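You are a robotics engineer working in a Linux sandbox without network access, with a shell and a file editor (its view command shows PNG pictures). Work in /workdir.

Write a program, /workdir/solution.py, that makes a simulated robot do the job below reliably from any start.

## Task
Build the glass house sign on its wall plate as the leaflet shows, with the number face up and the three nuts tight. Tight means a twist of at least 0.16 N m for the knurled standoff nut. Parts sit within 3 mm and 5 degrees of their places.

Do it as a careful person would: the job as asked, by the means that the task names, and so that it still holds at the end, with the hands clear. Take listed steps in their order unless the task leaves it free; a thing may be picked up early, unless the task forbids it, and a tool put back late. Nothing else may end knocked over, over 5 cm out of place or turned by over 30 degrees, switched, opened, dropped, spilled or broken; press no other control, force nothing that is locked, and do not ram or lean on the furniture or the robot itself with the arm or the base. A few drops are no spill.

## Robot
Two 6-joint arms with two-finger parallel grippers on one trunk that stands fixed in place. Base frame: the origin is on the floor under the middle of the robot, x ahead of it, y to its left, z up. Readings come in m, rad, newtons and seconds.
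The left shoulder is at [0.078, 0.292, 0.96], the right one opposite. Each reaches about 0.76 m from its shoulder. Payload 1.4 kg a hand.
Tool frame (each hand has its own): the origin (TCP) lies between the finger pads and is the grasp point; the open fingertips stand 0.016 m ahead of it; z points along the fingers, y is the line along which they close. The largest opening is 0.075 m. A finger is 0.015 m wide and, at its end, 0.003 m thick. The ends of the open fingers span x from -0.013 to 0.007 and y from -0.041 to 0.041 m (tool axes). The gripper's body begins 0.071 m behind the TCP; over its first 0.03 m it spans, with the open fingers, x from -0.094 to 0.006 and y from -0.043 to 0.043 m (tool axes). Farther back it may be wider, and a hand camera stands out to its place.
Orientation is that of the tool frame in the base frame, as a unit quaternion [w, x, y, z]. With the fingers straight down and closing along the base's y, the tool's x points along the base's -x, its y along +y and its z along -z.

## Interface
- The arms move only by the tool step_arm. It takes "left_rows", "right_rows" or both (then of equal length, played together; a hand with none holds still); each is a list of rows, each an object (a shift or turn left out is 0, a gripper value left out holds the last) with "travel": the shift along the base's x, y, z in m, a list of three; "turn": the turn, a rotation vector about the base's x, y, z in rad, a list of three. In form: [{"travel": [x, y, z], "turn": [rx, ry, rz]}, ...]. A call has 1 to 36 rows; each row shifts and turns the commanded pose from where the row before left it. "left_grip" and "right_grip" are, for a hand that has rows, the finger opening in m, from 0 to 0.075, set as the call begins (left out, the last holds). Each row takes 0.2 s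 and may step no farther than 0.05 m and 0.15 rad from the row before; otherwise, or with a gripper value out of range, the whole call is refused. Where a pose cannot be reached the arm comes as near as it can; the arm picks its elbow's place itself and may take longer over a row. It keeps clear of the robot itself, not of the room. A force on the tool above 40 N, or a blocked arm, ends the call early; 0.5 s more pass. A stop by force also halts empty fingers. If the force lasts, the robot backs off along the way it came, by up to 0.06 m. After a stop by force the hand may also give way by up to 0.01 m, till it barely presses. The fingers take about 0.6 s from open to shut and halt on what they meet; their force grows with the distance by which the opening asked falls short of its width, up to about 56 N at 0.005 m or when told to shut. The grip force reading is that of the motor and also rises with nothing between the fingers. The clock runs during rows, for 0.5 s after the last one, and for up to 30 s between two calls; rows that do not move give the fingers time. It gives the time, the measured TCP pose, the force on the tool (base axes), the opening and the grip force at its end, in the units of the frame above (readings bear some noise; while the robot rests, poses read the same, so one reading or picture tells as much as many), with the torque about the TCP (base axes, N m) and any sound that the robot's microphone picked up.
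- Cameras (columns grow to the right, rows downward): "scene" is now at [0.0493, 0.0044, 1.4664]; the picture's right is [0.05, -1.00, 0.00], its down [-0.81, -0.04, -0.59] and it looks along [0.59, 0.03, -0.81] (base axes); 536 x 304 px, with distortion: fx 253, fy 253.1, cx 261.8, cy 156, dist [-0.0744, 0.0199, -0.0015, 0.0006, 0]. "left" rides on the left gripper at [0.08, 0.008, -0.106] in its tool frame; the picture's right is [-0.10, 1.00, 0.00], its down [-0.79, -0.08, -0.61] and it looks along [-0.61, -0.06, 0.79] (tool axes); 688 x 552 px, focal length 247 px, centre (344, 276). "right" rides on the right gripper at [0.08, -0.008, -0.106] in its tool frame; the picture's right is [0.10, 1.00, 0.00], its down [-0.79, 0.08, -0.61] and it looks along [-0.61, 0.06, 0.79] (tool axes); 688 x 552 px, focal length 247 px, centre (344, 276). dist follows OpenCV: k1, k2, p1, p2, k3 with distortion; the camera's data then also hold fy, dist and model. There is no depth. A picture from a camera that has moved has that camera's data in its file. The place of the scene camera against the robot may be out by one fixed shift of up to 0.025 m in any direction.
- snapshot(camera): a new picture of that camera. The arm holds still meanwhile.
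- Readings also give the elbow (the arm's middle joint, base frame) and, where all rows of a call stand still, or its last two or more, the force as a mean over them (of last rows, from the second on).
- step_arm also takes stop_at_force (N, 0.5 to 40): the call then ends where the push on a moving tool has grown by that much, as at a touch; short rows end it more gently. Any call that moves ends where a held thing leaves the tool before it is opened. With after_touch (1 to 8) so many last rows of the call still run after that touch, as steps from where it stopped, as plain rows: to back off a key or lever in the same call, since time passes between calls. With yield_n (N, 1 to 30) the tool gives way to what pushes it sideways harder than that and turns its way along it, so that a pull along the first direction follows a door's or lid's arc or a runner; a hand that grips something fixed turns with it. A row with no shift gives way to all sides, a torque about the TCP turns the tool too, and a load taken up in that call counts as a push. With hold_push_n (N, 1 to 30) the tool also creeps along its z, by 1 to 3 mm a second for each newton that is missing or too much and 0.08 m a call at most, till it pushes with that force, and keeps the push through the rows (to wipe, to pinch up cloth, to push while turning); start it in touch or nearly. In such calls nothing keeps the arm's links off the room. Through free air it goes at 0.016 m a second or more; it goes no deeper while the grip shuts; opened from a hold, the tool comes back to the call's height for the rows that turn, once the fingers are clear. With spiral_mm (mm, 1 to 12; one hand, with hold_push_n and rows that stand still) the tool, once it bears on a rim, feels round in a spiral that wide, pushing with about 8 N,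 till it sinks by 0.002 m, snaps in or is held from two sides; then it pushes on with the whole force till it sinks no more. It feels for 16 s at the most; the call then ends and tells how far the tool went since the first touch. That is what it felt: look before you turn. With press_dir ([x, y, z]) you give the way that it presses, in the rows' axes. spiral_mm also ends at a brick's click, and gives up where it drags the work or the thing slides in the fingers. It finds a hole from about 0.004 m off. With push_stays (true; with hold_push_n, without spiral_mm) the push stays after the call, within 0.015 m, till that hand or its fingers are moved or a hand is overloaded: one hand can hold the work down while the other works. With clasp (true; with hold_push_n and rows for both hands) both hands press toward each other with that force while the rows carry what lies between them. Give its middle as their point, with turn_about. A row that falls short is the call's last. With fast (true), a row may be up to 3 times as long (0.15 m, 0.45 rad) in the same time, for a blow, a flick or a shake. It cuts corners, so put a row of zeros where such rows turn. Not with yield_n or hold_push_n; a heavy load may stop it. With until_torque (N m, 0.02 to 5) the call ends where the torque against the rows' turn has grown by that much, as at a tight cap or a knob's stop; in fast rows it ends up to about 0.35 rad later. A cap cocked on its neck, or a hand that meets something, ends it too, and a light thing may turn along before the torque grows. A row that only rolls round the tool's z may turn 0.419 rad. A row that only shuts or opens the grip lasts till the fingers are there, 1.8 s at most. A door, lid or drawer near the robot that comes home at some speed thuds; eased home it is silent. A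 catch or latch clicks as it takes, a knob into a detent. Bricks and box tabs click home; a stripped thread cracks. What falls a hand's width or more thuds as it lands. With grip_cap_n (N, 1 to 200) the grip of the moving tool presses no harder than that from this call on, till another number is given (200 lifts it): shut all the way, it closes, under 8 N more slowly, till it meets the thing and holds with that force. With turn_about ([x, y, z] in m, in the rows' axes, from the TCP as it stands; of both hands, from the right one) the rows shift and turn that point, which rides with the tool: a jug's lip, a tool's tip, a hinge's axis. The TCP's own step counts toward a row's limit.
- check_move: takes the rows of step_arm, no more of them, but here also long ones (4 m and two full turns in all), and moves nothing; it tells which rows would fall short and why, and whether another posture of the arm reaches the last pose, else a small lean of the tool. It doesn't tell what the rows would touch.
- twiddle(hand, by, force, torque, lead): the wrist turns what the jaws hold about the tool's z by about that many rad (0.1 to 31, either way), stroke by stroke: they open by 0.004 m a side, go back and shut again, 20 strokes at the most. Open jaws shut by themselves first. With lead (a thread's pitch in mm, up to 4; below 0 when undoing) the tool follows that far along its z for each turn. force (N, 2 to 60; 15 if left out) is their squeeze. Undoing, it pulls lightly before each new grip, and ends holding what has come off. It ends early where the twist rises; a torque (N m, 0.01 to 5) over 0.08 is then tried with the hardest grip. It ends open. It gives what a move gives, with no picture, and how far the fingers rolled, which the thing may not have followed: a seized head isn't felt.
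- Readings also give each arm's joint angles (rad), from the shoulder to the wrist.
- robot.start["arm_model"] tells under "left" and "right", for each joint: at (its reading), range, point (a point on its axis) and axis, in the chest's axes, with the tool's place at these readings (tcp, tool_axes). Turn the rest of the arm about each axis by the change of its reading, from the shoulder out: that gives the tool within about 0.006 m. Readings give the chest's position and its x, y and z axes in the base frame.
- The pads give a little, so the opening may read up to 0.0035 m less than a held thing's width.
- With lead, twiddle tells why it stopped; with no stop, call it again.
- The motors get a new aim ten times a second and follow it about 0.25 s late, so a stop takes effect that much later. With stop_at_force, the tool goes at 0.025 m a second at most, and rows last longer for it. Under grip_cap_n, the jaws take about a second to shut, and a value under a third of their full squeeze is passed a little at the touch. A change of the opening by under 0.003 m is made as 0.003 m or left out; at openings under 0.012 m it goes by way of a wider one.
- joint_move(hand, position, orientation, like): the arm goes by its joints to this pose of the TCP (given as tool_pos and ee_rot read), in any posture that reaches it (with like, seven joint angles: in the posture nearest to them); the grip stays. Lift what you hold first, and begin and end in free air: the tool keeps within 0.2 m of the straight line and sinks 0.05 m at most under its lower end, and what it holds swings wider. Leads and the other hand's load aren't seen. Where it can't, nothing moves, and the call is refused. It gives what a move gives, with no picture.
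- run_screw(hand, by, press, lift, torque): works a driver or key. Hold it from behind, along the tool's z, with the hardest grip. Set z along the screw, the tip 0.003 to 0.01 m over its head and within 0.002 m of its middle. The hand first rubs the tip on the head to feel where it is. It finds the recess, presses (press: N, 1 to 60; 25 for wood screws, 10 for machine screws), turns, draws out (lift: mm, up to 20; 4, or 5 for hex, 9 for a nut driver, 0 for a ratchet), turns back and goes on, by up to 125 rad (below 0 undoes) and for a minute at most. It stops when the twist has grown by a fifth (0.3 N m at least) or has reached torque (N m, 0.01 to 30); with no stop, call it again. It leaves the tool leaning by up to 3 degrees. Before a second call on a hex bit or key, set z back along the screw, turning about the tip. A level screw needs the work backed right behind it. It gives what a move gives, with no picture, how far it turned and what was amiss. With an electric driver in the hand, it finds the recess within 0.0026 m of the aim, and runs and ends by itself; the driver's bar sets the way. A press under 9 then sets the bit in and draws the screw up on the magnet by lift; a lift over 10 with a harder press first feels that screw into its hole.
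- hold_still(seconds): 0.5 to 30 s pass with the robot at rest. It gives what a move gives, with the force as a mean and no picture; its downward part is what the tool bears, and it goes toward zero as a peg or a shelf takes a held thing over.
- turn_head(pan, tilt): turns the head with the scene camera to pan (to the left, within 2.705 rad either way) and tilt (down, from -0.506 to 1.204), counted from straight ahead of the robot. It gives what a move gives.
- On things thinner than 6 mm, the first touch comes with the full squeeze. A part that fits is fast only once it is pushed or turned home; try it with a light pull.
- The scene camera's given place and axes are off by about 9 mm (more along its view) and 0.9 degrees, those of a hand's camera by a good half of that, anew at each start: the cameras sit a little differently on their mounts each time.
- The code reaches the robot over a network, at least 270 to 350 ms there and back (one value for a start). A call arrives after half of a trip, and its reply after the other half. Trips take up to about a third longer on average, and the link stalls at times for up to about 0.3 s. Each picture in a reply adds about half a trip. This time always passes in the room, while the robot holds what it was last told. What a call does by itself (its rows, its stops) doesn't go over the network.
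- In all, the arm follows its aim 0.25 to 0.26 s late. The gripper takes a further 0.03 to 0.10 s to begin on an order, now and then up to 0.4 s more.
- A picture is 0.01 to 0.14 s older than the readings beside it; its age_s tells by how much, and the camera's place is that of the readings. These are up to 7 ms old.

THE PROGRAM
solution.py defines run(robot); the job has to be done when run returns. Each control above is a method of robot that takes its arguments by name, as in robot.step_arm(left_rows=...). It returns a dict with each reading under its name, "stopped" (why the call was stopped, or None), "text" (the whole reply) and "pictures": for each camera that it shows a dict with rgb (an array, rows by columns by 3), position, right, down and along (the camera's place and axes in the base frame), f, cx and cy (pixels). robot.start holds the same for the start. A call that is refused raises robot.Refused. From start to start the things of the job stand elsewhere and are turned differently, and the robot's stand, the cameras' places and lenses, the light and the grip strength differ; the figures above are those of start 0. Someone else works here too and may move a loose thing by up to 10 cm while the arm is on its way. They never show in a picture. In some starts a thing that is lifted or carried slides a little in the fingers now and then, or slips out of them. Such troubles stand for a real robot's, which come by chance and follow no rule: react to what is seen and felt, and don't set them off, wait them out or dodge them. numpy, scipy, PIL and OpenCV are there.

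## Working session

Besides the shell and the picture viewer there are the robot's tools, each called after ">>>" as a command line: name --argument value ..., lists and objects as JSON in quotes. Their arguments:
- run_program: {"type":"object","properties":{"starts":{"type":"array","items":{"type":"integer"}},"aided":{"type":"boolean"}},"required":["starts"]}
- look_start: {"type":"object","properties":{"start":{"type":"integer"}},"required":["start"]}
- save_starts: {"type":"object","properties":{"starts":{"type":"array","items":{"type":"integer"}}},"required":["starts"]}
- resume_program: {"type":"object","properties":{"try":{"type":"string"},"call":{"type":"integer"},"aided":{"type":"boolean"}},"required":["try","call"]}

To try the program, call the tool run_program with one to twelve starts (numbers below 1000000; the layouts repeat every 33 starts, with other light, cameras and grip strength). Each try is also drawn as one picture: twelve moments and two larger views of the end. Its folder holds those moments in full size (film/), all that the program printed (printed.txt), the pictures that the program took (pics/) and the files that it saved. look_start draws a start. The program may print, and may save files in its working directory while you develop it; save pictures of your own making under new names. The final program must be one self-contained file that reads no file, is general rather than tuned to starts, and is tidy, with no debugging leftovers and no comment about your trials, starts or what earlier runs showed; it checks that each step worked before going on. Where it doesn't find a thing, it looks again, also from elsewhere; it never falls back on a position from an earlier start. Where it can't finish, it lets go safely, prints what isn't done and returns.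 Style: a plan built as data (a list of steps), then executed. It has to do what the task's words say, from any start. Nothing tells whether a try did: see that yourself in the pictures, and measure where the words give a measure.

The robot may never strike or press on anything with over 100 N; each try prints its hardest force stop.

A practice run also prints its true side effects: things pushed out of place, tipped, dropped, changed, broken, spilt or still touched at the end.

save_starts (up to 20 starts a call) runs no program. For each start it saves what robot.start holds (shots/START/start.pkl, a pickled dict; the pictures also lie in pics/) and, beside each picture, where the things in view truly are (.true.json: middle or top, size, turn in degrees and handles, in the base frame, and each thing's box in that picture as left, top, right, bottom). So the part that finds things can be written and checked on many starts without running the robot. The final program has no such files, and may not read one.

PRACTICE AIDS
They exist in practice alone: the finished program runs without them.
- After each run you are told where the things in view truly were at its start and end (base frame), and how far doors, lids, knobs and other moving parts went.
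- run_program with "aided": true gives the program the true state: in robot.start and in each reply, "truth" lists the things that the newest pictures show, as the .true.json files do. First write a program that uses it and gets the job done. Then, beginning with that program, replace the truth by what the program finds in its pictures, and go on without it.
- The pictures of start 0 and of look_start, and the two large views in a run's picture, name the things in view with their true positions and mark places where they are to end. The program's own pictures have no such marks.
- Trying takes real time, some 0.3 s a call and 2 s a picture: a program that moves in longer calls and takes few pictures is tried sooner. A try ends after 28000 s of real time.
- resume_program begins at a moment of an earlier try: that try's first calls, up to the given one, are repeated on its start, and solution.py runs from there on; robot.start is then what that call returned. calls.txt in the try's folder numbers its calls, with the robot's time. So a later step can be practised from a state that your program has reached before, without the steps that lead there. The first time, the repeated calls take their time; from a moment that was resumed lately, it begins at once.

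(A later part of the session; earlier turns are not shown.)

```bash
cd /workdir; ls; wc -l vis.py kit.py arm.py find.py cell.py job.py; ls runs; ls runs/026_start64 runs/026_start64/log runs/026_start64/pics; cat runs/026_start64/dev.txt | head -60; cat runs/026_start64/printed.txt | head -30
```

```text
__pycache__
arm.py
cell.py
dev_solution.py
devlog.py
find.py
job.py
kit.py
m0.py
old
pics
replay.py
runs
shots
show.py
solution.py
start0
sub.py
t_block.py
t_body.py
t_bush.py
t_disc.py
t_disc2.py
t_disc3.py
t_disc4.py
t_disc5.py
t_disc6.py
t_dry.py
t_find.py
t_find2.py
t_fing.py
t_gauge.py
t_gauge2.py
t_gauge3.py
t_holes.py
t_look.py
t_meet.py
t_out.py
t_shift.py
t_turn.py
t_turn2.py
tmp
vis.py
   469 vis.py
   140 kit.py
   215 arm.py
    84 find.py
   313 cell.py
   837 job.py
  2058 total
022_start1
023_start0
024_start11
024_start12
024_start14
024_start16
024_start19
024_start20
024_start22
024_start23
024_start27
024_start5
024_start59
024_start9
025_start34
025_start37
025_start39
025_start41
025_start42
025_start46
025_start50
025_start61
025_start64
025_start68
025_start69
025_start92
026_start31
026_start64
026_start97
runs/026_start64:
calls.txt
ck_00.pkl
ck_01.pkl
ck_t1.pkl
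ck_t2.pkl
ck_t3.pkl
ck_t4.pkl
dev.txt
film
film.png
log
pics
printed.txt
solution.py

runs/026_start64/log:
001.pkl
002.pkl
003.pkl
004.pkl
005.pkl
006.pkl
007.pkl
008.pkl

runs/026_start64/pics:
000_left.json
000_left.png
000_right.json
000_right.png
000_scene.json
000_scene.png
003_scene.json
003_scene.png
006_left.json
006_left.png
007_right.json
007_right.png
009_left.json
009_left.png
010_right.json
010_right.png
013_left.json
013_left.png
014_right.json
014_right.png
016_left.json
016_left.png
017_right.json
017_right.png
020_left.json
020_left.png
021_right.json
021_right.png
024_left.json
024_left.png
025_right.json
025_right.png
028_left.json
028_left.png
029_right.json
029_right.png
032_left.json
032_left.png
033_right.json
033_right.png
036_left.json
036_left.png
037_right.json
037_right.png
040_left.json
040_left.png
041_right.json
041_right.png
044_left.json
044_left.png
045_right.json
045_right.png
## 0 find the board
board [0.668  0.0639 0.7485] [-1.0383 -0.1961 -0.1938] [0.1, 0.13, 0.14, 0.32, 0.33, 0.76, 0.88, 0.89, 0.89]
=== 00: calls 3 sim 4.1 real 12 cpu 6 move 5 pic 1/1
## 1 check the hand cameras
mount left [6.8 -3.4 -5.8 ; 0.3 -0.0 0.0] 0.97
mount right [6.4 -3.1 -2.8 ; -0.2 -0.1 -0.0] 0.88
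=== 01: calls 12 sim 18.6 real 32 cpu 7 move 18 pic 8/7
## 2 look over the kit
  trials 0.43 0.31 0.13 0.35 0.21 0.22 0.28 0.18
  trials 0.42 0.30 0.23 0.25 0.25 0.69
look#1 out | left [1.4 13.7 3.1 ; -1.8 -6.8 1.5] 0.40 | right [14.5 -35.0 2.5 ; 2.1 -0.4 -1.7] 0.83
  trials 0.21 0.14 0.13 0.02 0.04 0.14 0.07 0.10
look#2 out | left [-12.5 -23.7 -7.9 ; -1.6 2.4 -1.3] 0.22 | right [-2.6 2.5 -0.7 ; 0.3 0.1 0.2] 0.79
TROUBLE look over the kit the left camera doesn't make out the board 36.3
=== t1: calls 18 sim 36.3 real 72 cpu 22 move 37 pic 12/11
  trials 0.44 0.32 0.32 0.32 0.32 0.32 0.32 0.32
look#3 out | left [1.2 3.0 0.5 ; 0.3 0.1 0.3] 0.44 | right [-0.2 -0.4 0.3 ; -0.1 -0.1 -0.0] 0.82
  trials 0.15 0.05 0.12 0.06 0.10 0.10 0.06 0.12
look#4 out | left [-3.5 6.6 -17.8 ; 1.8 2.0 -0.2] 0.15 | right [-2.4 2.2 -1.5 ; 0.3 0.3 0.2] 0.78
TROUBLE look over the kit the left camera doesn't make out the board 49.8
=== t2: calls 24 sim 49.8 real 96 cpu 29 move 49 pic 17/15
  trials 0.42 0.30 0.30 0.30 0.31 0.30 0.30 0.30
look#5 out | left [0.7 0.2 0.2 ; 0.1 0.2 0.0] 0.42 | right [-0.2 0.2 -0.1 ; 0.0 0.1 -0.0] 0.83
  trials 0.24 0.12 0.12 0.08 0.10 0.10 0.06 0.13
look#6 out | left [-6.3 -7.3 6.5 ; -0.6 0.1 -1.4] 0.23 | right [-2.3 2.6 -1.4 ; 0.2 0.2 0.2] 0.79
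TROUBLE look over the kit the left camera doesn't make out the board 62.2
=== t3: calls 30 sim 62.2 real 119 cpu 36 move 61 pic 21/19
  trials 0.43 0.31 0.31 0.26 0.31 0.31 0.31 0.31
look#7 out | left [0.7 -0.0 -0.2 ; -0.1 0.2 -0.0] 0.42 | right [0.2 0.1 0.1 ; -0.0 -0.0 0.0] 0.83
  trials 0.19 0.11 0.04 0.07 0.03 0.11 0.06 0.09
look#8 out | left [-5.2 -19.9 2.8 ; 0.5 -0.2 -3.3] 0.18 | right [-2.3 2.8 -1.4 ; 0.2 0.3 0.2] 0.78
TROUBLE look over the kit the left camera doesn't make out the board 74.6
=== t4: calls 36 sim 74.6 real 140 cpu 43 move 72 pic 26/23
look over the kit: the left camera doesn't make out the board
look over the kit: the left camera doesn't make out the board
look over the kit: the left camera doesn't make out the board
look over the kit: the left camera doesn't make out the board
Not done: look over the kit; long barrel on stud 1; long barrel on stud 2
```

```bash
cd /workdir; cat job.py
```

```text
from cell import *

# How high over an upright part's origin the fingertips take it.
GRIP_HEIGHT = {"long": 0.013, "short": 0.006, "bush": -0.0005, "nut": 0.006}
# Heights at which a part may be let go on its stud, the best first.
RELEASE = {"long": (0.063, 0.073, 0.088), "short": (0.094, 0.104), "bush": (0.115,), "nut": (0.1205,),
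           "green": (SEAT["green"], 0.098), "clear": (SEAT["clear"], 0.111)}
# Finger openings: to take a small part, to let it go, to come at a disc's rim and to leave it.
WIDE, AJAR, RIM_WIDE, RIM_AJAR = 0.04, 0.034, 0.028, 0.017
# The turn (degrees) that starts a nut on its thread before it is let go.
FIRST_TURN = -20
ASIDE = np.array([0, 25, -25, 50, -50, 75, -75, 100, -100])
# The thread's pitch, and the twist that a nut is given, with a margin over the 0.16 N m that count as tight.
LEAD, TWIST = 0.001, 0.2
# The height at which a nut takes its thread, and the turns from there to its seat.
THREAD_TOP = STUD_TOP - 0.0025
FREE_TURNS = (THREAD_TOP - SEAT["nut"]) / LEAD
LIGHT_GRIP, FIRM_GRIP, FULL_GRIP = 8, 48, 200
# How far beyond its axis and over its seat the fingertips hold a nut to turn it; the best first.
NUT_HOLDS = [(0.004, 0, 0.002), (0, 0, 0.004), (-0.002, 0, 0.005)]
# The forces with which a fingertip presses on the clear disc and drags it.
PRESS, DRAG = 6, 5
# How far over its seat a part may rest on its stud.
LEEWAY = {"long": 0.001, "short": 0.001, "bush": 0.0045, "nut": 0.0075}
# Places of the left hand (x, y, z over the board; yaw, pitch) for the first look, and for a search.
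SURVEY = [(-0.2, 0.18, 0.19, -15, 35), (-0.06, 0.13, 0.19, -15, 55)]
OUTLOOKS = [(-0.17, 0.15, 0.17, 0, 15), (-0.04, 0.13, 0.17, -15, 30), (0, 0.3, 0.17, -55, 30), (-0.28, 0.3, 0.2, 15, 15)]
# A hand, its pose on a disc in the disc's frame, its ways off the rim before and after,
# and either the height at which it lets go on the studs or the angle of a turn on the spot.
DiscPlan = namedtuple("DiscPlan", "arm hold way_in way_out release turn")
# A hand, its pitch, the number of its hold on a nut, and the yaws at which a stroke begins and ends.
StrokePlan = namedtuple("StrokePlan", "arm pitch hold first last")


def level(span, step):
    return lattice((slide(X), span, step), (slide(Y), span, step))


def grip_point(part):
    """Where the fingertips take a small part, the way it rests."""
    kind, up = part.name, part.axis()[2]
    if up > 0.7:
        return part.world().p + GRIP_HEIGHT[kind] * Z
    if up > -0.7:
        return part.middle() + (0.004 - RADIUS[kind]) * Z
    return part.middle() - HEIGHT[kind] / 6 * Z


class Handling(Cell):
    """Finding, taking and setting down the parts."""

    def stud(self, i, height):
        return self.plate.world()(STUDS[i] + height * Z)

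    def mounted(self, kind, stud):
        return next((part for part in self.parts if part.name == kind and part.stud == stud), None)

    def mount(self, part, stud, height):
        """Notes that a small part is on a stud."""
        part.parent, part.pose, part.stud = self.plate, Pose(STUDS[stud] + height * Z), stud
        part.shapes, part.doubt = part_shapes(part.name, ANY), resting(0.5)

    def on_stud(self, views, kind, stud):
        """The best fit of a small part to the pictures, anywhere on a stud where it may rest."""
        half = LEEWAY[kind] / 2
        return match(views, kind, [Pose(self.stud(stud, SEAT[kind] + half))], lattice((slide(Z), half + 0.0005, 0.0005)), True)

    def gather(self):
        """Finds all that has been lost, the discs first."""
        for part in sorted(self.lost, key=lambda part: part.name in SMALL):
            (self.search if part.name in SMALL else self.search_disc)(part)
            self.lost.remove(part)
            self.parts.insert(0, part)

    def search_disc(self, disc):
        """Finds a disc that lies flat on its post, on the studs' tips or on the barrels."""
        kind, views = disc.name, []
        for outlook in SURVEY + OUTLOOKS[:2]:
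            views += [View(view.picture, view.camera, view.bodies + [disc]) for view in self.look_out(*outlook)]
            guesses = []
            for place, span in ((rest_place(kind), 0.04), (self.plate.pose(STUD_TOP * Z), 0.02), (self.plate.pose(SEAT[kind] * Z), 0.004)):
                disc.pose = Pose(place)
                scan(views, disc, level(span, 0.002))
                find_turn(views, disc, 1.0)
                fit(views, {disc: (disc.pose, resting(3, 3))}, (4, 3, 2))
                guesses.append((agreement(views, [disc]) or 0, span, disc.pose))
            share, span, disc.pose = max(guesses, key=lambda guess: guess[0])
            note("  disc guess", *["%.2f %s" % (g[0], fmt(g[2].minus(Pose()))) for g in guesses], truth(self, disc))  # DEV
            if share > 0.5:
                disc.hand_over(self.plate if span < 0.01 else self.board, resting(1.5, 1.5))
                return
        raise Trouble(f"the {kind} disc is not to be found")

    def search(self, part):
        """Finds a small part that has left its place, looking from more places till it shows plainly."""
        finds = []
        for find in self.finds(part):
            finds.append(find)
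            if find[0].evidence > 75 or find[1] is not None:
                break
        if not finds:
            raise Trouble(f"the {part.name} is not to be found")
        best, stud = max(finds, key=lambda find: (find[1] is not None, find[0].evidence))
        middle = self.plate.world().inv()(best.pose(HEIGHT[part.name] / 2 * Z))
        for i, place in enumerate(STUDS):
            if np.linalg.norm((middle - place)[:2]) < 0.005 and abs(middle[2] - SEAT[part.name] - HEIGHT[part.name] / 2) < 0.008:
                stud = i
        if stud is not None and not self.mounted(part.name, stud):
            self.mount(part, stud, np.clip(middle[2] - HEIGHT[part.name] / 2 - SEAT[part.name], 0, LEEWAY[part.name]) + SEAT[part.name])
            return
        part.pose, part.stud, part.turns = self.board.pose.inv() @ best.pose, None, 0
        part.shapes, part.doubt = part_shapes(part.name, PALE if part.pose.p[2] < SEAT["short"] else ANY), resting(1.5, 5)
        note("  found", truth(self, part))  # DEV

    def finds(self, part):
        """The places, each with its stud if any, where a lost small part still seems to be on a closer look."""
        kind, views, tried = part.name, [], []
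        for outlook in OUTLOOKS:
            views += self.look_out(*outlook)
            guesses = [(self.on_stud(views, kind, stud), None, stud) for stud in range(3) if not self.mounted(kind, stud)]
            guesses += [(match(views, kind, rest_poses(kind, point, 4), level(0.008, 0.0016)), point[2], None)
                        for point in blobs(views, supports(self.things()), part.middle(), 8)]
            guesses.append((match(views, kind, [part.world()], level(0.002, 0.001)), part.world()(part.cloud())[:, 2].min(), None))
            for guess, floor, stud in sorted(guesses, key=lambda g: -g[0].evidence)[:3]:
                middle = guess.pose(HEIGHT[kind] / 2 * Z)
                note("  guess", fmt(self.board.pose.inv()(middle)), stud, "%.0f %.2f" % guess[:2], np.round(guess.pose.R[:, 2], 1))  # DEV
                if guess.score > 0.45 and all(np.linalg.norm(middle - p) > 0.006 for p in tried):
                    tried.append(middle)
                    best = self.confirm(part, views + self.peer(middle), np.r_[middle[:2], floor or 0], stud)
                    if best:
                        yield best, stud

    def confirm(self, part, views, point, stud):
        """The fit of this part to the pictures, on a stud or resting on a point; None if it is poor or another kind fits better."""
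        kind = part.name
        if stud is not None:
            best = self.on_stud(views, kind, stud)
            note("  on stud", "%.0f %.2f" % best[:2], fmt(self.plate.world().inv()(best.pose.p)))  # DEV
            return best if best.score > 0.45 else None
        matches = {k: match(views, k, rest_poses(k, point, 12), level(0.005, 0.001)) for k in SMALL}
        best = matches[kind]
        note("  confirm", *["%s %.0f %.2f" % (k, *m[:2]) for k, m in matches.items()], fmt(self.board.pose.inv()(best.pose(HEIGHT[kind] / 2 * Z))), np.round(best.pose.R[:, 2], 2))  # DEV
        far = np.linalg.norm((best.pose.p - part.middle())[:2])
        return best if best.score > 0.5 + 0.3 * far and best.evidence > 0.8 * max(m.evidence for m in matches.values()) else None

    def pick(self, arm, part, R, opening=WIDE):
        """Takes a small part, with the tool's axes R."""
        kind = part.name
        self.visit(arm, apex_at(part.middle() + [-0.01, 0, 0.055], R), opening)
        self.expect(part, self.look([arm], {part: [level(0.012, 0.001)]}, tag="hover"), 0.4)
        self.move(arm, [apex_at(grip_point(part) + height * Z, R) for height in (0.035, 0.018, 0.006)], gain=0.7)
        self.expect(part, self.look([arm], {part: []}, tag="grasp"), 0.15)
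        goal = apex_at(grip_point(part), R)
        self.settle(arm, goal, np.array([0.0015, 0.0015, 0.001 if kind == "bush" else 0.0017]))
        self.grip(arm, 0, wait=4, grip_cap_n=12)
        note("  grasp miss", fmt(arm.tool.pose.p - goal.p), truth(self, part), "opening", arm.opening, STATE["reply"][arm.side + "_gripper_force"])  # DEV
        if not -0.0036 < arm.opening - part.width(R) < 0.002:
            self.lose(part)
            raise Trouble(f"the fingers have missed the {kind}")
        part.hand_over(arm.tool, spread([1, 0.3, 1], [0.4, 1.5, 0.4]))
        part.pose.p[1] = (FOOT[kind] - HEIGHT[kind]) / 2 * part.pose.R[1, 2]
        part.shapes = part_shapes(kind, ANY)

    def expect(self, part, views, share):
        """Gives a part up for lost if it should be in view and less than this share of its outline is in the pictures."""
        seen = agreement(views, [part])
        if seen is not None and seen < share:
            self.lose(part)
            raise Trouble(f"the {part.name} is not where it should be")

    def holds(self, part):
        """The ways to take a small part where it rests: a hand, its axes and its opening."""
        point, lying = grip_point(part), abs(part.axis()[2]) < 0.7
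        for margin, pitch, arm in product((0.02, 0.009), (45, 50, 30, 15, 0, -15, -30, -38),
                                          sorted(self.arms, key=lambda a: np.linalg.norm(a.pivots[0] - point))):
            yaws = heading(part.axis()) + np.arange(0, 360, 90) if lying else arm.bearing(point) + ASIDE
            for yaw in yaws:
                poses = [apex_at(point + height * Z, facing(yaw, pitch)) for height in (0.06, 0.03, 0.003)]
                opening = part.width(poses[0].R) + margin
                if arm.room(poses, 0.04) > 0.04 and all(self.clearance(arm, pose, opening, [part]) > 0.004 for pose in poses[::-1]):
                    yield arm, poses[0].R, opening
                    if not lying:
                        break

    def free_spot(self, arm, part, held, pitch, askew=180):
        """A tool pose at this pitch that sets a part, held thus in the tool's frame, on a free piece of the mat.

        A part that comes to lie on its side points its top at the arm's shoulder, to within askew degrees."""
        R = facing(0, pitch)
        foot, hand = ((points @ R[2]).min() for points in (held(part.cloud()), np.concatenate([s.cloud for s in self.hand(arm, WIDE)])))
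        height = max(0.001 - foot, 0.0035 - hand)
        taken = np.concatenate([body.world()(body.cloud()) for body in self.things() if body is not part])
        taken = taken[taken[:, 2] > self.board.pose.p[2] + 0.005, :2]
        for y, x in product((0.1, 0.05, 0.15, 0, -0.1, 0.2, 0.25, 0.3), (-0.1, -0.125, -0.075, -0.15)) if height + foot < 0.009 else ():
            point = self.board.pose([x, y * arm.sign, 0])
            for aside in ASIDE if np.linalg.norm(taken - point[:2], axis=1).min() > 0.027 else ():
                R = facing(arm.bearing(point) + aside, pitch)
                axis = R @ held.R[:, 2]
                toward = -unit(axis * [1, 1, 0]) @ rot(np.radians(arm.bearing(point)) * Z) @ X
                pose = Pose(point + height * Z - R @ held(HEIGHT[part.name] / 2 * Z) * [1, 1, 0], R)
                if ((abs(axis[2]) > 0.7 or (toward if part.name in TWO_ENDED else abs(toward)) >= np.cos(np.radians(askew)))
                        and arm.room([shifted(pose, 0.05 * Z), pose], 0.05) > 0.05
                        and all(self.clearance(arm, shifted(pose, up * Z), WIDE, [part]) > 0.007 for up in (0.004, 0.04))):
                    return pose
        return None

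    def plan_shift(self, part):
        """Chooses how to take a part and set it down again: upright if that can be done, else nearer to it or handier."""
        choices = []
        for i, (arm, R, opening) in enumerate(self.holds(part)):
            held = apex_at(grip_point(part), R).inv() @ part.world()
            for pitch in range(-42, 53, 2):
                up = (facing(0, pitch) @ held.R)[2, 2]
                tilt = np.degrees(np.arccos(np.clip(up if part.name in TWO_ENDED else abs(up), -1, 1)))
                for aim, within, cost, askew in ((0, 21, 0, 180), (90, 8, 50, 35), (90, 8, 100, 100), (180, 3, 150, 180)):
                    if abs(tilt - aim) < within:
                        choices.append((cost + abs(tilt - aim) + 0.5 * i + max(0, -pitch - 30), len(choices), arm, R, opening, held, pitch, askew))
        failed = set()
        for _, _, arm, R, opening, held, pitch, askew in sorted(choices):
            key = (arm, pitch, askew, *np.round(held.R[:, 2], 1))
            put = None if key in failed else self.free_spot(arm, part, held, pitch, askew)
            if put:
                note("plan shift", arm.side, "take", round(heading(np.cross(R[:, 1], Z))), round(np.degrees(np.arcsin(-R[2, 0]))), opening, "put", pitch, askew, fmt(self.board.pose.inv()(put.p)), np.round((put @ held).R[:, 2], 2))  # DEV
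                return arm, R, opening, put
            failed.add(key)
        raise Trouble(f"no hand can take the {part.name} from where it is")

    def put_down(self, arm, part, pose):
        """Lets a small part go at a tool pose. How it has come to rest is for a search to show."""
        self.visit(arm, shifted(pose, 0.025 * Z))
        self.look([arm], tag="put")
        self.move(arm, straight(arm.tool.pose, shifted(pose, 0.005 * Z)), gain=0.7)
        self.settle(arm, pose, np.array([0.004, 0.004, 0.0013]))
        self.lose(part)
        self.rise(arm, 0.03, grip=WIDE, pause=4)

    def take_rim(self, disc, plan):
        """Comes at a disc from the side, slides the fingers over its rim and shuts them."""
        arm, clear = plan.arm, plan.hold @ Pose(plan.way_in)
        self.visit(arm, shifted(disc.world() @ clear, 0.04 * Z), RIM_WIDE)
        self.expect(disc, self.look([arm], {disc: [level(0.012, 0.0015)]}, tag="disc hover"), 0.15)
        self.move(arm, straight(arm.tool.pose, disc.world() @ clear), gain=0.7)
< truncated lines 243-570 >
... == kind)

    def lay_disc(self, kind):
        """Sees to it that a disc lies on the barrels."""
        self.gather()
        disc = self.disc(kind)
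        for _ in range(7):
            if disc.parent is self.plate:
                return
            plan = self.plan_disc(disc)
            self.take_rim(disc, plan)
            if plan.turn is None:
                self.carry_disc(disc, plan)
            else:
                self.move(plan.arm, swing(plan.arm.tool.pose, disc.world().p, plan.turn), pace=0.012)
                self.leave_disc(plan.arm, disc, self.board, disc.home.p[2])
                find_turn(self.peer(disc.world().p), disc, 0.25)
        raise Trouble(f"the {kind} disc doesn't come to lie handily")

    def carry_disc(self, disc, plan):
        """Lifts a disc that is held by its rim and lowers it over the three studs, while the other hand's camera watches."""
        kind, arm, other = disc.name, plan.arm, self.other(plan.arm)
        holes = [(point, stud) for stud, point in enumerate(STUDS)]

        def over(height):
            place = self.plate.world() @ Pose(height * Z)
            return arm.eased(place @ disc.pose.inv(), place.p)

        arm.load = (WEIGHT[kind], disc.pose.p)
        self.rise(arm, 0.04, gain=0.9, wait=1)
        self.look([arm], {disc: []}, tag="disc up")
        watch = self.watch_pose(arm, [over(STUD_TOP + 0.03), over(SEAT[kind])], self.plate.world()(STUD_TOP * Z), 0.12)
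        self.travel({arm: over(STUD_TOP + 0.03), other: watch}, {other: OPEN}, pace=0.025)
        self.thread(arm, disc, over, holes, 0.003)
        self.move(arm, straight(arm.tool.pose, over(plan.release + 0.004), 0.006))
        self.centre(arm, disc, over, holes, plan.release)
        arm.way_out = plan.way_out
        self.leave_disc(arm, disc, self.plate, SEAT[kind])
        views = self.look([arm, other], {disc: [lattice((slide(X), 0.004, 0.001), (slide(Y), 0.004, 0.001), (turn(Z), 0.06, 0.02))]}, tag="disc done")
        self.report("done", disc, holes)  # DEV
        self.expect(disc, views, 0.35)
        if self.misses(disc, holes)[0] > 0.005:
            self.lose(disc)
            raise Trouble(f"the {kind} disc doesn't lie on the barrels")

    def centre(self, arm, disc, over, holes, height):
        """Brings a held disc to hover just over a height, with its holes well centred on the studs."""
        for _ in range(6):
            self.watch(arm, disc, tag="disc low")
            self.report("low", disc, holes)  # DEV
            off, heights = self.misses(disc, holes)
            if off < (0.0006 if disc.name == "clear" else 0.0012) and heights.min() < height + 0.0017:
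                break
            hover = np.clip(heights.mean(), height + 0.0008, max(heights.mean() - 0.003, height + 0.0013))
            self.nudge(arm, over(hover).minus(arm.tool.pose) * np.repeat([0.8, 0.5], 3))

    def gauge(self, kind):
        """How far each of the three mounted parts of a kind stands over its seat, seen from both sides, and how plainly it shows."""
        parts, results = [self.mounted(kind, stud) for stud in range(3)], []
        for part in parts:
            self.mount(part, part.stud, SEAT[kind] + 0.0018 * (kind == "bush"))
            part.doubt = spread([0.5, 0.5, 2], 0.02)
        views = self.peer(self.plate.world()(SEAT["nut"] * Z))
        for part in parts:
            best = self.on_stud([View(view.picture, view.camera, [b for b in view.bodies if b is not part]) for view in views], kind, part.stud)
            self.mount(part, part.stud, self.plate.world().inv()(best.pose.p)[2])
            results.append((part.pose.p[2] - SEAT[kind], best.score))
            note("  gauge", kind, part.stud, "%.1f %.0f %.2f" % (part.pose.p[2] * 1e3, *best[:2]), truth(self, part))  # DEV
        return results

    def stir_glass(self, ways):
        """Lays the shut fingers on the middle of the clear disc and slides it to and fro along these ways (degrees)."""
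        point = self.plate.world()((SEAT["clear"] + HEIGHT["clear"]) * Z)
        choices = ((arm, pitch, self.best_yaw(arm, [point + 0.04 * Z, point + 0.002 * Z], pitch, 0, [self.disc("clear")], spare))
                   for spare in (0.11, 0.06, 0.02) for pitch in (45, 50, 55, 60)
                   for arm in sorted(self.arms, key=lambda a: np.linalg.norm(a.pivots[0] - point)))
        arm, pitch, yaw = next((choice for choice in choices if choice[2] is not None), (None, None, None))
        if arm is None:
            raise Trouble("no hand gets to the middle of the glass")
        R = facing(yaw, pitch)
        self.visit(arm, apex_at(point + 0.025 * Z, R), 0)
        self.look([arm], tag="stir")
        self.move(arm, straight(arm.tool.pose, apex_at(point + 0.002 * Z, R)), gain=0.7)
        note("  stir", arm.side, pitch, round(yaw), fmt(arm.tool.pose.minus(apex_at(point, R))))  # DEV
        drags = [0 * X] + [side * rot(np.radians(way) * Z) @ X for way in ways for side in (1, -1)] + [0 * X]
        stops = [arm.aim] + [arm.pushing(apex_at(point + 0.002 * drag, R), DRAG * drag - PRESS * Z) for drag in drags] + [arm.aim]
        if STATE.get("trace"):  # DEV
            for a, b in zip(stops, stops[1:]):  # DEV
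                self.play({arm: list(np.linspace(a, b, 9)[1:])}); self.picture(arm.side)  # DEV
                note("   drag", fmt(arm.tool.pose.minus(apex_at(point, R))), arm.force, truth(self, self.disc("clear")), truth(self, self.plate), *[truth(self, self.mounted("bush", i)) for i in range(3)])  # DEV
            stops = [arm.aim] * 2  # DEV
        self.play({arm: [aim for a, b in zip(stops, stops[1:]) for aim in np.linspace(a, b, 9)[1:]]})
        self.rise(arm, 0.03)
        for body in (self.plate, self.disc("clear")):
            body.doubt = body.doubt + resting(1, 1)

    def seat_bushes(self):
        """Where a bush rests on the glass beside its hole, shifts the clear disc till the bush drops in."""
        self.lay_disc("clear")
        for stud in range(3):
            self.slip_on("bush", stud)
        for ways in ((0, 90), (135, 45), (60, 160, 110), None):
            heights, scores = zip(*self.gauge("bush"))
            if min(scores) < 0.25:
                self.lose(self.mounted("bush", np.argmin(scores)))
                raise Trouble("a bush is missing from its stud")
            if max(heights) < FOOT["bush"] / 2:
                for stud in range(3):
                    self.mount(self.mounted("bush", stud), stud, SEAT["bush"])
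                return
            if ways:
                self.stir_glass(ways)
        raise Trouble("a bush doesn't go into the glass")

    def on_nut(self, nut, plan, yaw, up=0.0):
        """The tool's pose on a mounted nut at a yaw, or so far above it."""
        point = self.stud(nut.stud, SEAT["nut"] + up) + rot(np.radians(yaw) * Z) @ NUT_HOLDS[plan.hold]
        return apex_at(point, facing(yaw, plan.pitch))

    def plan_strokes(self, nut):
        """Chooses the hand, its lean, its hold and the widest range of yaws in which it can turn a nut."""
        skip, choices = [self.plate] + [part for part in self.parts if part.stud == nut.stud], []
        for arm, pitch, hold in product(self.arms, (45, 50, 55, 58, 60, 62), range(len(NUT_HOLDS))):
            plan, rooms = StrokePlan(arm, pitch, hold, 0, 0), {}
            for way in (1, -1):
                for yaw in arm.bearing(nut.middle()) + way * np.arange(0, 46, 5):
                    poses = [self.on_nut(nut, plan, yaw, up) for up in (0.026, -0.002)]
                    room = arm.room(poses, 0.03)
                    if room < 0.03 or self.clearance(arm, poses[1], AJAR, skip) < 0.004:
                        break
                    rooms[yaw] = room
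            for spare in (0.11, 0.07, 0.03):
                yaws = [yaw for yaw, room in rooms.items() if room > spare]
                if len(yaws) > 3:
                    merit = 50 * np.log(np.ptp(yaws)) - pitch - 12 * hold + 400 * spare - 10 * np.linalg.norm(nut.middle() - arm.pivots[0])
                    choices.append((merit, plan._replace(first=max(yaws), last=min(yaws))))
        if not choices:
            raise Trouble("no hand can turn the nut")
        plan = max(choices, key=lambda choice: choice[0])[1]  # DEV
        note("strokes", plan.arm.side, plan.pitch, plan.hold, round(plan.first), round(plan.last))  # DEV
        return max(choices, key=lambda choice: choice[0])[1]

    def stroke(self, nut, plan, force, careful=False):
        """Turns a nut by one stroke with this grip, and gives the twist read at the end.

        A careful stroke looks at both of its ends and makes sure that the nut is there. One in which the fingers slide off is done again."""
        arm, first, last = plan.arm, plan.first, plan.last

        def round_to(end, grip, **options):
            start = heading(arm.tool.pose.R[:, 2])
            yaws = np.linspace(start, end, int(abs(end - start) / 7.5) + 2)[1:]
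            self.move(arm, [self.on_nut(nut, plan, yaw) for yaw in yaws], grip, pace=0.045, **options)

        def empty():
            return arm.opening < 2 * RADIUS["nut"] - 0.0036

        for careful in (careful, True, True):
            round_to(first, AJAR, pause=3, gain=0.5)
            if careful:
                self.look([arm], tag="nut")
            self.settle(arm, self.on_nut(nut, plan, first), 0.002 if careful else 0.003)
            if careful:
                self.grip(arm, 0, wait=4, grip_cap_n=force)
                if empty():
                    self.lose(nut)
                    raise Trouble("the nut has come off its stud")
            was = nut_yaw(self, nut)  # DEV
            round_to(last, 0, pause=0 if careful else 5, wait=2, grip_cap_n=force)
            twist = (arm.torque + np.cross(arm.tool.pose.p - nut.middle(), arm.force))[2]
            note("stroke", force, "nut %.0f" % ((nut_yaw(self, nut) - was - 10) % -360 + 10), "twist %.2f" % twist, "turns %.2f" % nut.turns, arm.force, STATE["reply"][arm.side + "_gripper_force"], fmt(arm.tool.pose.minus(self.on_nut(nut, plan, last))), truth(self, nut), truth(self, self.plate), STATE["reply"]["time"])  # DEV
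            if not empty():
                nut.turns += (first - last) / 360
                nut.pose.p[2] = SEAT["nut"] + LEAD * max(FREE_TURNS - nut.turns, 0)
                if careful:
                    self.look([arm], tag="nut end")
                return twist
        raise Trouble("the fingers keep sliding off the nut")

    def screw_on(self, stud):
        """Puts a nut on a stud, runs it down in long strokes and tightens it in short ones, till it holds against the pads."""
        self.slip_on("nut", stud)
        nut = self.mounted("nut", stud)
        long = self.plan_strokes(nut)
        arm, middle, half = long.arm, (long.first + long.last) / 2, min((long.first - long.last) / 2, 20)
        short = long._replace(first=middle + half, last=middle - half)
        self.visit(arm, self.on_nut(nut, long, middle, 0.03), AJAR)
        self.look([arm], tag="nut")
        self.move(arm, straight(arm.tool.pose, self.on_nut(nut, long, middle)), gain=0.7)
        # A light grip can't pass on much twist, so the reading then shows the joints' friction.
        idle = np.mean([self.stroke(nut, short, LIGHT_GRIP, careful) for careful in (True, False)])
        for count in range(int((FREE_TURNS - nut.turns) * 360 / (long.first - long.last) + 0.2)):
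            self.stroke(nut, long, FIRM_GRIP, count % 15 == 0)
        twists, enough = [], FREE_TURNS + 0.5
        while len(twists) < 3 or nut.turns < enough or np.median(twists[-3:]) < idle + TWIST:
            if len(twists) * 2 * half > 3 * 360:
                raise Trouble("the nut doesn't come tight")
            twists.append(self.stroke(nut, short, FIRM_GRIP if nut.turns < enough + 0.1 else FULL_GRIP))
        self.grip(arm, AJAR, wait=4)
        self.rise(arm, 0.03)
        self.mount(nut, stud, SEAT["nut"])
        self.plate.doubt = self.plate.doubt + resting(0.7, 1.5)

    def inspect(self):
        """Checks that the nuts are all the way down, and tries any again that doesn't show so."""
        for stud in range(3):
            if not self.mounted("nut", stud) or self.mounted("nut", stud).turns < FREE_TURNS:
                self.screw_on(stud)
        for _ in range(2):
            high = [stud for stud, (height, _) in enumerate(self.gauge("nut")) if height > 0.0025]
            if not high:
                return
            for stud in high:
                self.screw_on(stud)
        raise Trouble("a nut stands high on its stud")

    def stand_clear(self):
        self.travel({arm: self.park(arm) for arm in self.arms}, {arm: OPEN for arm in self.arms})


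# A step's name, its action with any arguments, and whether the later steps depend on it.
Step = namedtuple("Step", "name action arguments vital", defaults=((), True))
PLAN = ([Step("find the board", Job.find_board), Step("check the hand cameras", Job.calibrate), Step("look over the kit", Job.survey)]
        + [Step(f"long barrel on stud {i + 1}", Job.slip_on, ("long", i)) for i in range(3)]
        + [Step("green disc", Job.lay_disc, ("green",))]
        + [Step(f"short barrel on stud {i + 1}", Job.slip_on, ("short", i)) for i in range(3)]
        + [Step("clear disc, number up", Job.lay_disc, ("clear",))]
        + [Step(f"bush on stud {i + 1}", Job.slip_on, ("bush", i)) for i in range(3)]
        + [Step("bushes down in the glass", Job.seat_bushes)]
        + [Step(f"nut tight on stud {i + 1}", Job.screw_on, (i,), False) for i in range(3)]
        + [Step("last look at the sign", Job.inspect, (), False)])
FREE_HANDS, STAND_CLEAR = Step("free the hands", Job.free_hands), Step("stand clear", Job.stand_clear)


def attempt(job, step):
    """Tells whether a step went through, and prints why if it didn't."""
    try:
        step.action(job, *step.arguments)
    except Exception as trouble:
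        if not isinstance(trouble, Trouble): note(__import__("traceback").format_exc())  # DEV
        print(f"{step.name}: {trouble}")
        note("TROUBLE", step.name, trouble, STATE["reply"].get("time"))  # DEV
        dump(job)  # DEV
        return False
    return True


def carry_out(job, step):
    """Tries a step several times, and frees the hands after each try that goes wrong."""
    for _ in range(4):
        if attempt(job, step):
            return True
        if not any(attempt(job, FREE_HANDS) for _ in range(3)):
            break
    return False


def run(robot):
    job, undone = Job(robot), []
    for i, step in enumerate(PLAN):
        note("##", i, step.name)  # DEV
        if not carry_out(job, step):
            undone += PLAN[i:] if step.vital else [step]
            if step.vital:
                break
        checkpoint(job, "%02d" % i)  # DEV
    if not carry_out(job, STAND_CLEAR):
        undone.append(STAND_CLEAR)
    print("Not done: " + "; ".join(step.name for step in undone) if undone else "The sign is built and its nuts are tight.")
```

```bash
cd /workdir; sed -n 236,420p job.py
```

```text
    def take_rim(self, disc, plan):
        """Comes at a disc from the side, slides the fingers over its rim and shuts them."""
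        arm, clear = plan.arm, plan.hold @ Pose(plan.way_in)
        self.visit(arm, shifted(disc.world() @ clear, 0.04 * Z), RIM_WIDE)
        self.expect(disc, self.look([arm], {disc: [level(0.012, 0.0015)]}, tag="disc hover"), 0.15)
        self.move(arm, straight(arm.tool.pose, disc.world() @ clear), gain=0.7)
        self.look([arm], {disc: []}, tag="disc near")
        disc.home = self.board.pose.inv() @ disc.world()
        self.settle(arm, disc.world() @ clear, 0.0025)
        arm.way_out = plan.way_in
        self.move(arm, straight(arm.tool.pose, disc.world() @ plan.hold), gain=0.5)
        self.look([arm], tag="disc at")
        self.settle(arm, disc.world() @ plan.hold, np.array([0.002, 0.002, 0.001]))
        self.grip(arm, 0, wait=4, grip_cap_n=FULL_GRIP)
        note("  rim", truth(self, disc), "opening", arm.opening)  # DEV
        if not -0.0036 < arm.opening - HEIGHT[disc.name] < 0.002:
            self.lose(disc)
            raise Trouble(f"the fingers have missed the {disc.name} disc")
        disc.hand_over(arm.tool, spread([1, 0.7, 1], [1.5, 0.7, 1.5]))

    def leave_rim(self, arm):
        """Opens the fingers on a disc's rim and draws them off it sideways."""
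        pose, away, arm.way_out = arm.tool.pose, arm.tool.pose.R @ arm.way_out * [1, 1, 0], None
        self.grip(arm, RIM_AJAR)
        self.settle(arm, pose, np.array([0.004, 0.004, 0.002]))
        self.move(arm, straight(arm.tool.pose, shifted(pose, away), 0.006), gain=0.5)

    def leave_disc(self, arm, disc, parent, height):
        """Leaves a held disc lying at a height over the board or the plate, letting it sink first if it is nearly there."""
        if parent.world().inv()(disc.world().p)[2] < height + 0.006:
            self.unload(arm)
        arm.load = NO_LOAD
        disc.hand_over(parent, resting(1, 1))
        disc.pose = Pose([*disc.pose.p[:2], height], rot(heading(disc.pose.R[:, 0]) * np.pi / 180 * Z))
        self.leave_rim(arm)

    def put_back(self, arm, part):
        """Sets a held part down out of the way: a disc where it came from, a small part on the mat."""
        if part.name in POSTS:
            place = self.board.pose @ part.home
            self.visit(arm, arm.eased(shifted(place, 0.025 * Z) @ part.pose.inv(), place.p))
            self.look([arm], tag="back")
            self.move(arm, straight(arm.tool.pose, arm.eased(shifted(place, 0.003 * Z) @ part.pose.inv(), place.p)), gain=0.7)
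            self.leave_disc(arm, part, self.board, part.home.p[2])
            return
        pitches = sorted(range(-42, 53, 2), key=lambda pitch: -(facing(0, pitch) @ part.pose.R)[2, 2])
        put = next(filter(None, (self.free_spot(arm, part, part.pose, pitch) for pitch in pitches)), None)
        if not put:
            raise Trouble(f"there is no place to put the {part.name}")
        self.put_down(arm, part, put)

    def free_hands(self):
        """Gets both hands empty and clear of the work after a step has gone wrong."""
        for arm in self.arms:
            for part in self.held(arm):
                self.play({arm: [arm.aim]}, wait=2)
                threaded = part.name in SMALL and any(np.linalg.norm(self.stud(i, STUD_TOP - 0.015) - part.world().p) < 0.0145
                                                      and np.linalg.norm((self.stud(i, 0) - part.world().p)[:2]) < 0.004 for i in range(3))
                if arm.opening > part.width(arm.tool.pose.R) / 4 and not threaded:
                    self.put_back(arm, part)
                else:
                    arm.load = NO_LOAD
                    self.lose(part)
            if arm.way_out is not None:
                self.leave_rim(arm)
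            elif arm.opening < AJAR - 0.003:
                self.grip(arm, AJAR, wait=3)


class Job(Handling):
    """The steps of the assembly. Each may be begun again after it has gone wrong."""

    def find_board(self):
        """Finds the board with the head camera."""
        self.travel({arm: self.park(arm) for arm in self.arms})
        for pan, tilt in ((0, 0.93), (0.2, 0.85), (-0.2, 0.85)):
            self.robot.turn_head(pan=pan, tilt=tilt)
            picture = self.picture("scene")
            view, found = View(picture, Body("head", picture.given), self.things()), []
            for x, y in product((0.45, 0.57, 0.69), (-0.12, 0, 0.12)):
                self.board.pose = Pose([x, y, MAT_TOP])
                scan([view], self.board, lattice((slide(X), 0.06, 0.006), (slide(Y), 0.06, 0.006), (slide(Z), 0.03, 0.015),
                                                 (turn(Z), 0.02, 0.02)), spacing=7)
                fit([view], {self.board: (self.board.pose, spread(15, 1.5))}, (4, 3, 2))
                found.append((agreement([view]) or 0, self.board.pose))
            share, pose = max(found, key=lambda item: item[0])
            self.board.pose = Pose([*pose.p[:2], MAT_TOP], rot(rotvec(pose.R) * Z))
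            note("board", pose.p, np.degrees(rotvec(pose.R)), sorted(round(f[0], 2) for f in found))  # DEV
            if share > 0.5:
                return
        raise Trouble("the board is not in sight")

    def calibrate(self):
        """Finds where each hand camera sits on its gripper, from the outline of the fingers against the wall."""
        self.travel({arm: Pose([0.48, 0.3 * arm.sign, 1.05], facing(0, 80)) for arm in self.arms}, {arm: OPEN for arm in self.arms})
        views = {arm: [] for arm in self.arms}
        for opening in (OPEN, 0.045, 0.018):
            if opening < OPEN:
                self.play({arm: [arm.aim] for arm in self.arms}, {arm: opening for arm in self.arms}, wait=2)
            for arm in self.arms:
                fingers = Body("fingers", Pose(), arm.tool, finger_marks(arm.opening))
                views[arm].append(View(self.picture(arm.side), arm.camera, [fingers]))
        for arm in self.arms:
            nominal = arm.camera.pose
            fit(views[arm], {arm.camera: (nominal, spread(4, 0.01))}, (16, 12, 8, 5, 4))
            fit(views[arm], {arm.camera: (nominal, spread(2, 0.2))}, (3, 2, 2, 1.5))
            note("mount", arm.side, fmt(arm.camera.pose.minus(nominal)), round(agreement(views[arm]), 2))  # DEV

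    def survey(self):
        """Looks over the board with both hands, which shows the arms' errors and where the parts are."""
        for outlook in SURVEY:
            self.look_out(*outlook)

    def watch_pose(self, worker, poses, target, height):
        """A pose from which the other hand's camera sees the target from the side while the worker is at these poses."""
        arm = self.other(worker)
        ahead = heading(target - (poses[0] @ worker.camera.pose).p)
        choices = [(abs(angle - 85) / 25 + (distance - 0.22) / 0.05 + abs(skew) / 25 + (pitch - 45) / 30, angle, distance, skew, pitch)
                   for angle in (115, 100, 85, 70, 55, 40) for distance in (0.22, 0.25, 0.29, 0.34)
                   for skew in (-15, 0, 15, 30) for pitch in (45, 55, 65)]
        for _, angle, distance, skew, pitch in sorted(choices):
            way = ahead - arm.sign * angle
            R = facing(way + arm.sign * skew, pitch)
            eye = target - distance * rot(np.radians(way) * Z) @ X + (height + 0.0015 * (45 - pitch) * (height < 0.08)) * Z
            pose = Pose(eye - R @ arm.camera.pose.p, R)
            sight = (pose @ arm.camera.pose).inv()(target)
            if (-0.75 < sight[1] / sight[2] < -0.1 and min(self.apart({arm: pose, worker: p}) for p in poses) > 0.03
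                    and arm.room([pose]) > 0.06 and self.clearance(arm, pose, OPEN) > 0.015):
                note("  watch", arm.side, angle, distance, skew, pitch)  # DEV
                return pose
        raise Trouble(f"the {arm.side} hand finds no place to watch from")

    def best_yaw(self, arm, points, pitch, opening, skip, spare, twist=0):
        """The yaw nearest to the arm's own way at which the fingers get to all these points, and twist at the last, with room to spare."""
        for aside in (0, 10, -10, 20, -20, 30, -30, 45, -45):
            yaw = arm.bearing(points[0]) - arm.sign * aside
            poses = [apex_at(point, facing(yaw, pitch)) for point in points] + [apex_at(points[-1], facing(yaw + twist, pitch))] * bool(twist)
            if arm.room(poses, spare) > spare and all(self.clearance(arm, pose, opening, skip) > 0.004 for pose in poses[::-1]):
                return yaw
        return None

    def plan_grasp(self, part, stud):
        """Chooses the hand, its lean, its yaw at the part and at the stud, and the height at which it lets go."""
        kind, source = part.name, grip_point(part)
        between = (source + 2 * self.stud(stud, 0)) / 3
        choices = [(pitch + 100 * np.linalg.norm((between - arm.pivots[0])[:2]) + 1000 * release, arm.side, pitch, release)
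                   for arm in self.arms for pitch in (45, 50, 54, 57, 60, 62) for release in RELEASE[kind]]
        at_part = [source + height * Z for height in (0.05, 0.025, 0.001 * (kind == "bush"))]
        takes = {(arm, pitch): self.best_yaw(arm, at_part, pitch, WIDE, [part], 0.05)
                 for arm in self.arms for pitch in (45, 50, 54, 57, 60, 62)}
        for spare in (0.1, 0.07, 0.04, 0.02, -0.05):
            for _, side, pitch, release in sorted(choices):
                arm = self.arms[side == "right"]
                at_stud = [self.stud(stud, height + GRIP_HEIGHT[kind]) for height in (STUD_TOP + 0.02, release)]
                put = None if takes[arm, pitch] is None else self.best_yaw(arm, at_stud, pitch, AJAR, [part], spare, FIRST_TURN * (kind == "nut"))
                if put is not None:
                    return arm, pitch, takes[arm, pitch], put, release
        return None

    def watch(self, arm, part, tag=""):
        """Looks with both hands at a held part, which may have slid in the fingers. Tells whether both pictures bear out its place."""
        if arm.opening < max(part.width(arm.tool.pose.R) - 0.0045, 0.001):
            raise Trouble(f"the {part.name} is not in the fingers")
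        x, y, z = arm.tool.pose.R.T
        if part.name in POSTS:
            moves = [lattice((slide(x), 0.015, 0.0015), (slide(z), 0.015, 0.0015), (turn(x), 0.04, 0.02), (turn(z), 0.04, 0.02)),
                     lattice((turn(y), 0.2, 0.01))]
            drift = spread([0.7, 0.2, 0.7], [0.4, 0.7, 0.4])
        else:
            moves = [lattice((slide(x), 0.008, 0.001), (slide(z), 0.008, 0.001), (turn(y), 0.28, 0.07))]
            drift = spread([0.25, 0.05, 0.25], [0.1, 1, 0.1])
        part.doubt = part.doubt + drift
        views = self.look([arm, self.other(arm)], {part: moves}, tag=tag)
        if part.name in POSTS:
            find_turn(views, part, 0.2)
        return all(seen is None or seen > 0.35 for seen in (agreement([view], [part]) for view in views))

    def misses(self, part, holes):
        """How far a part's holes are beside their studs at the most, and their heights."""
        place = self.plate.world().inv() @ part.world()
        misses = np.array([place(point) - STUDS[stud] for point, stud in holes])
        return np.linalg.norm(misses[:, :2], axis=1).max(), misses[:, 2]

    def lower(self, arm, part, over, holes, height, enough, short):
```

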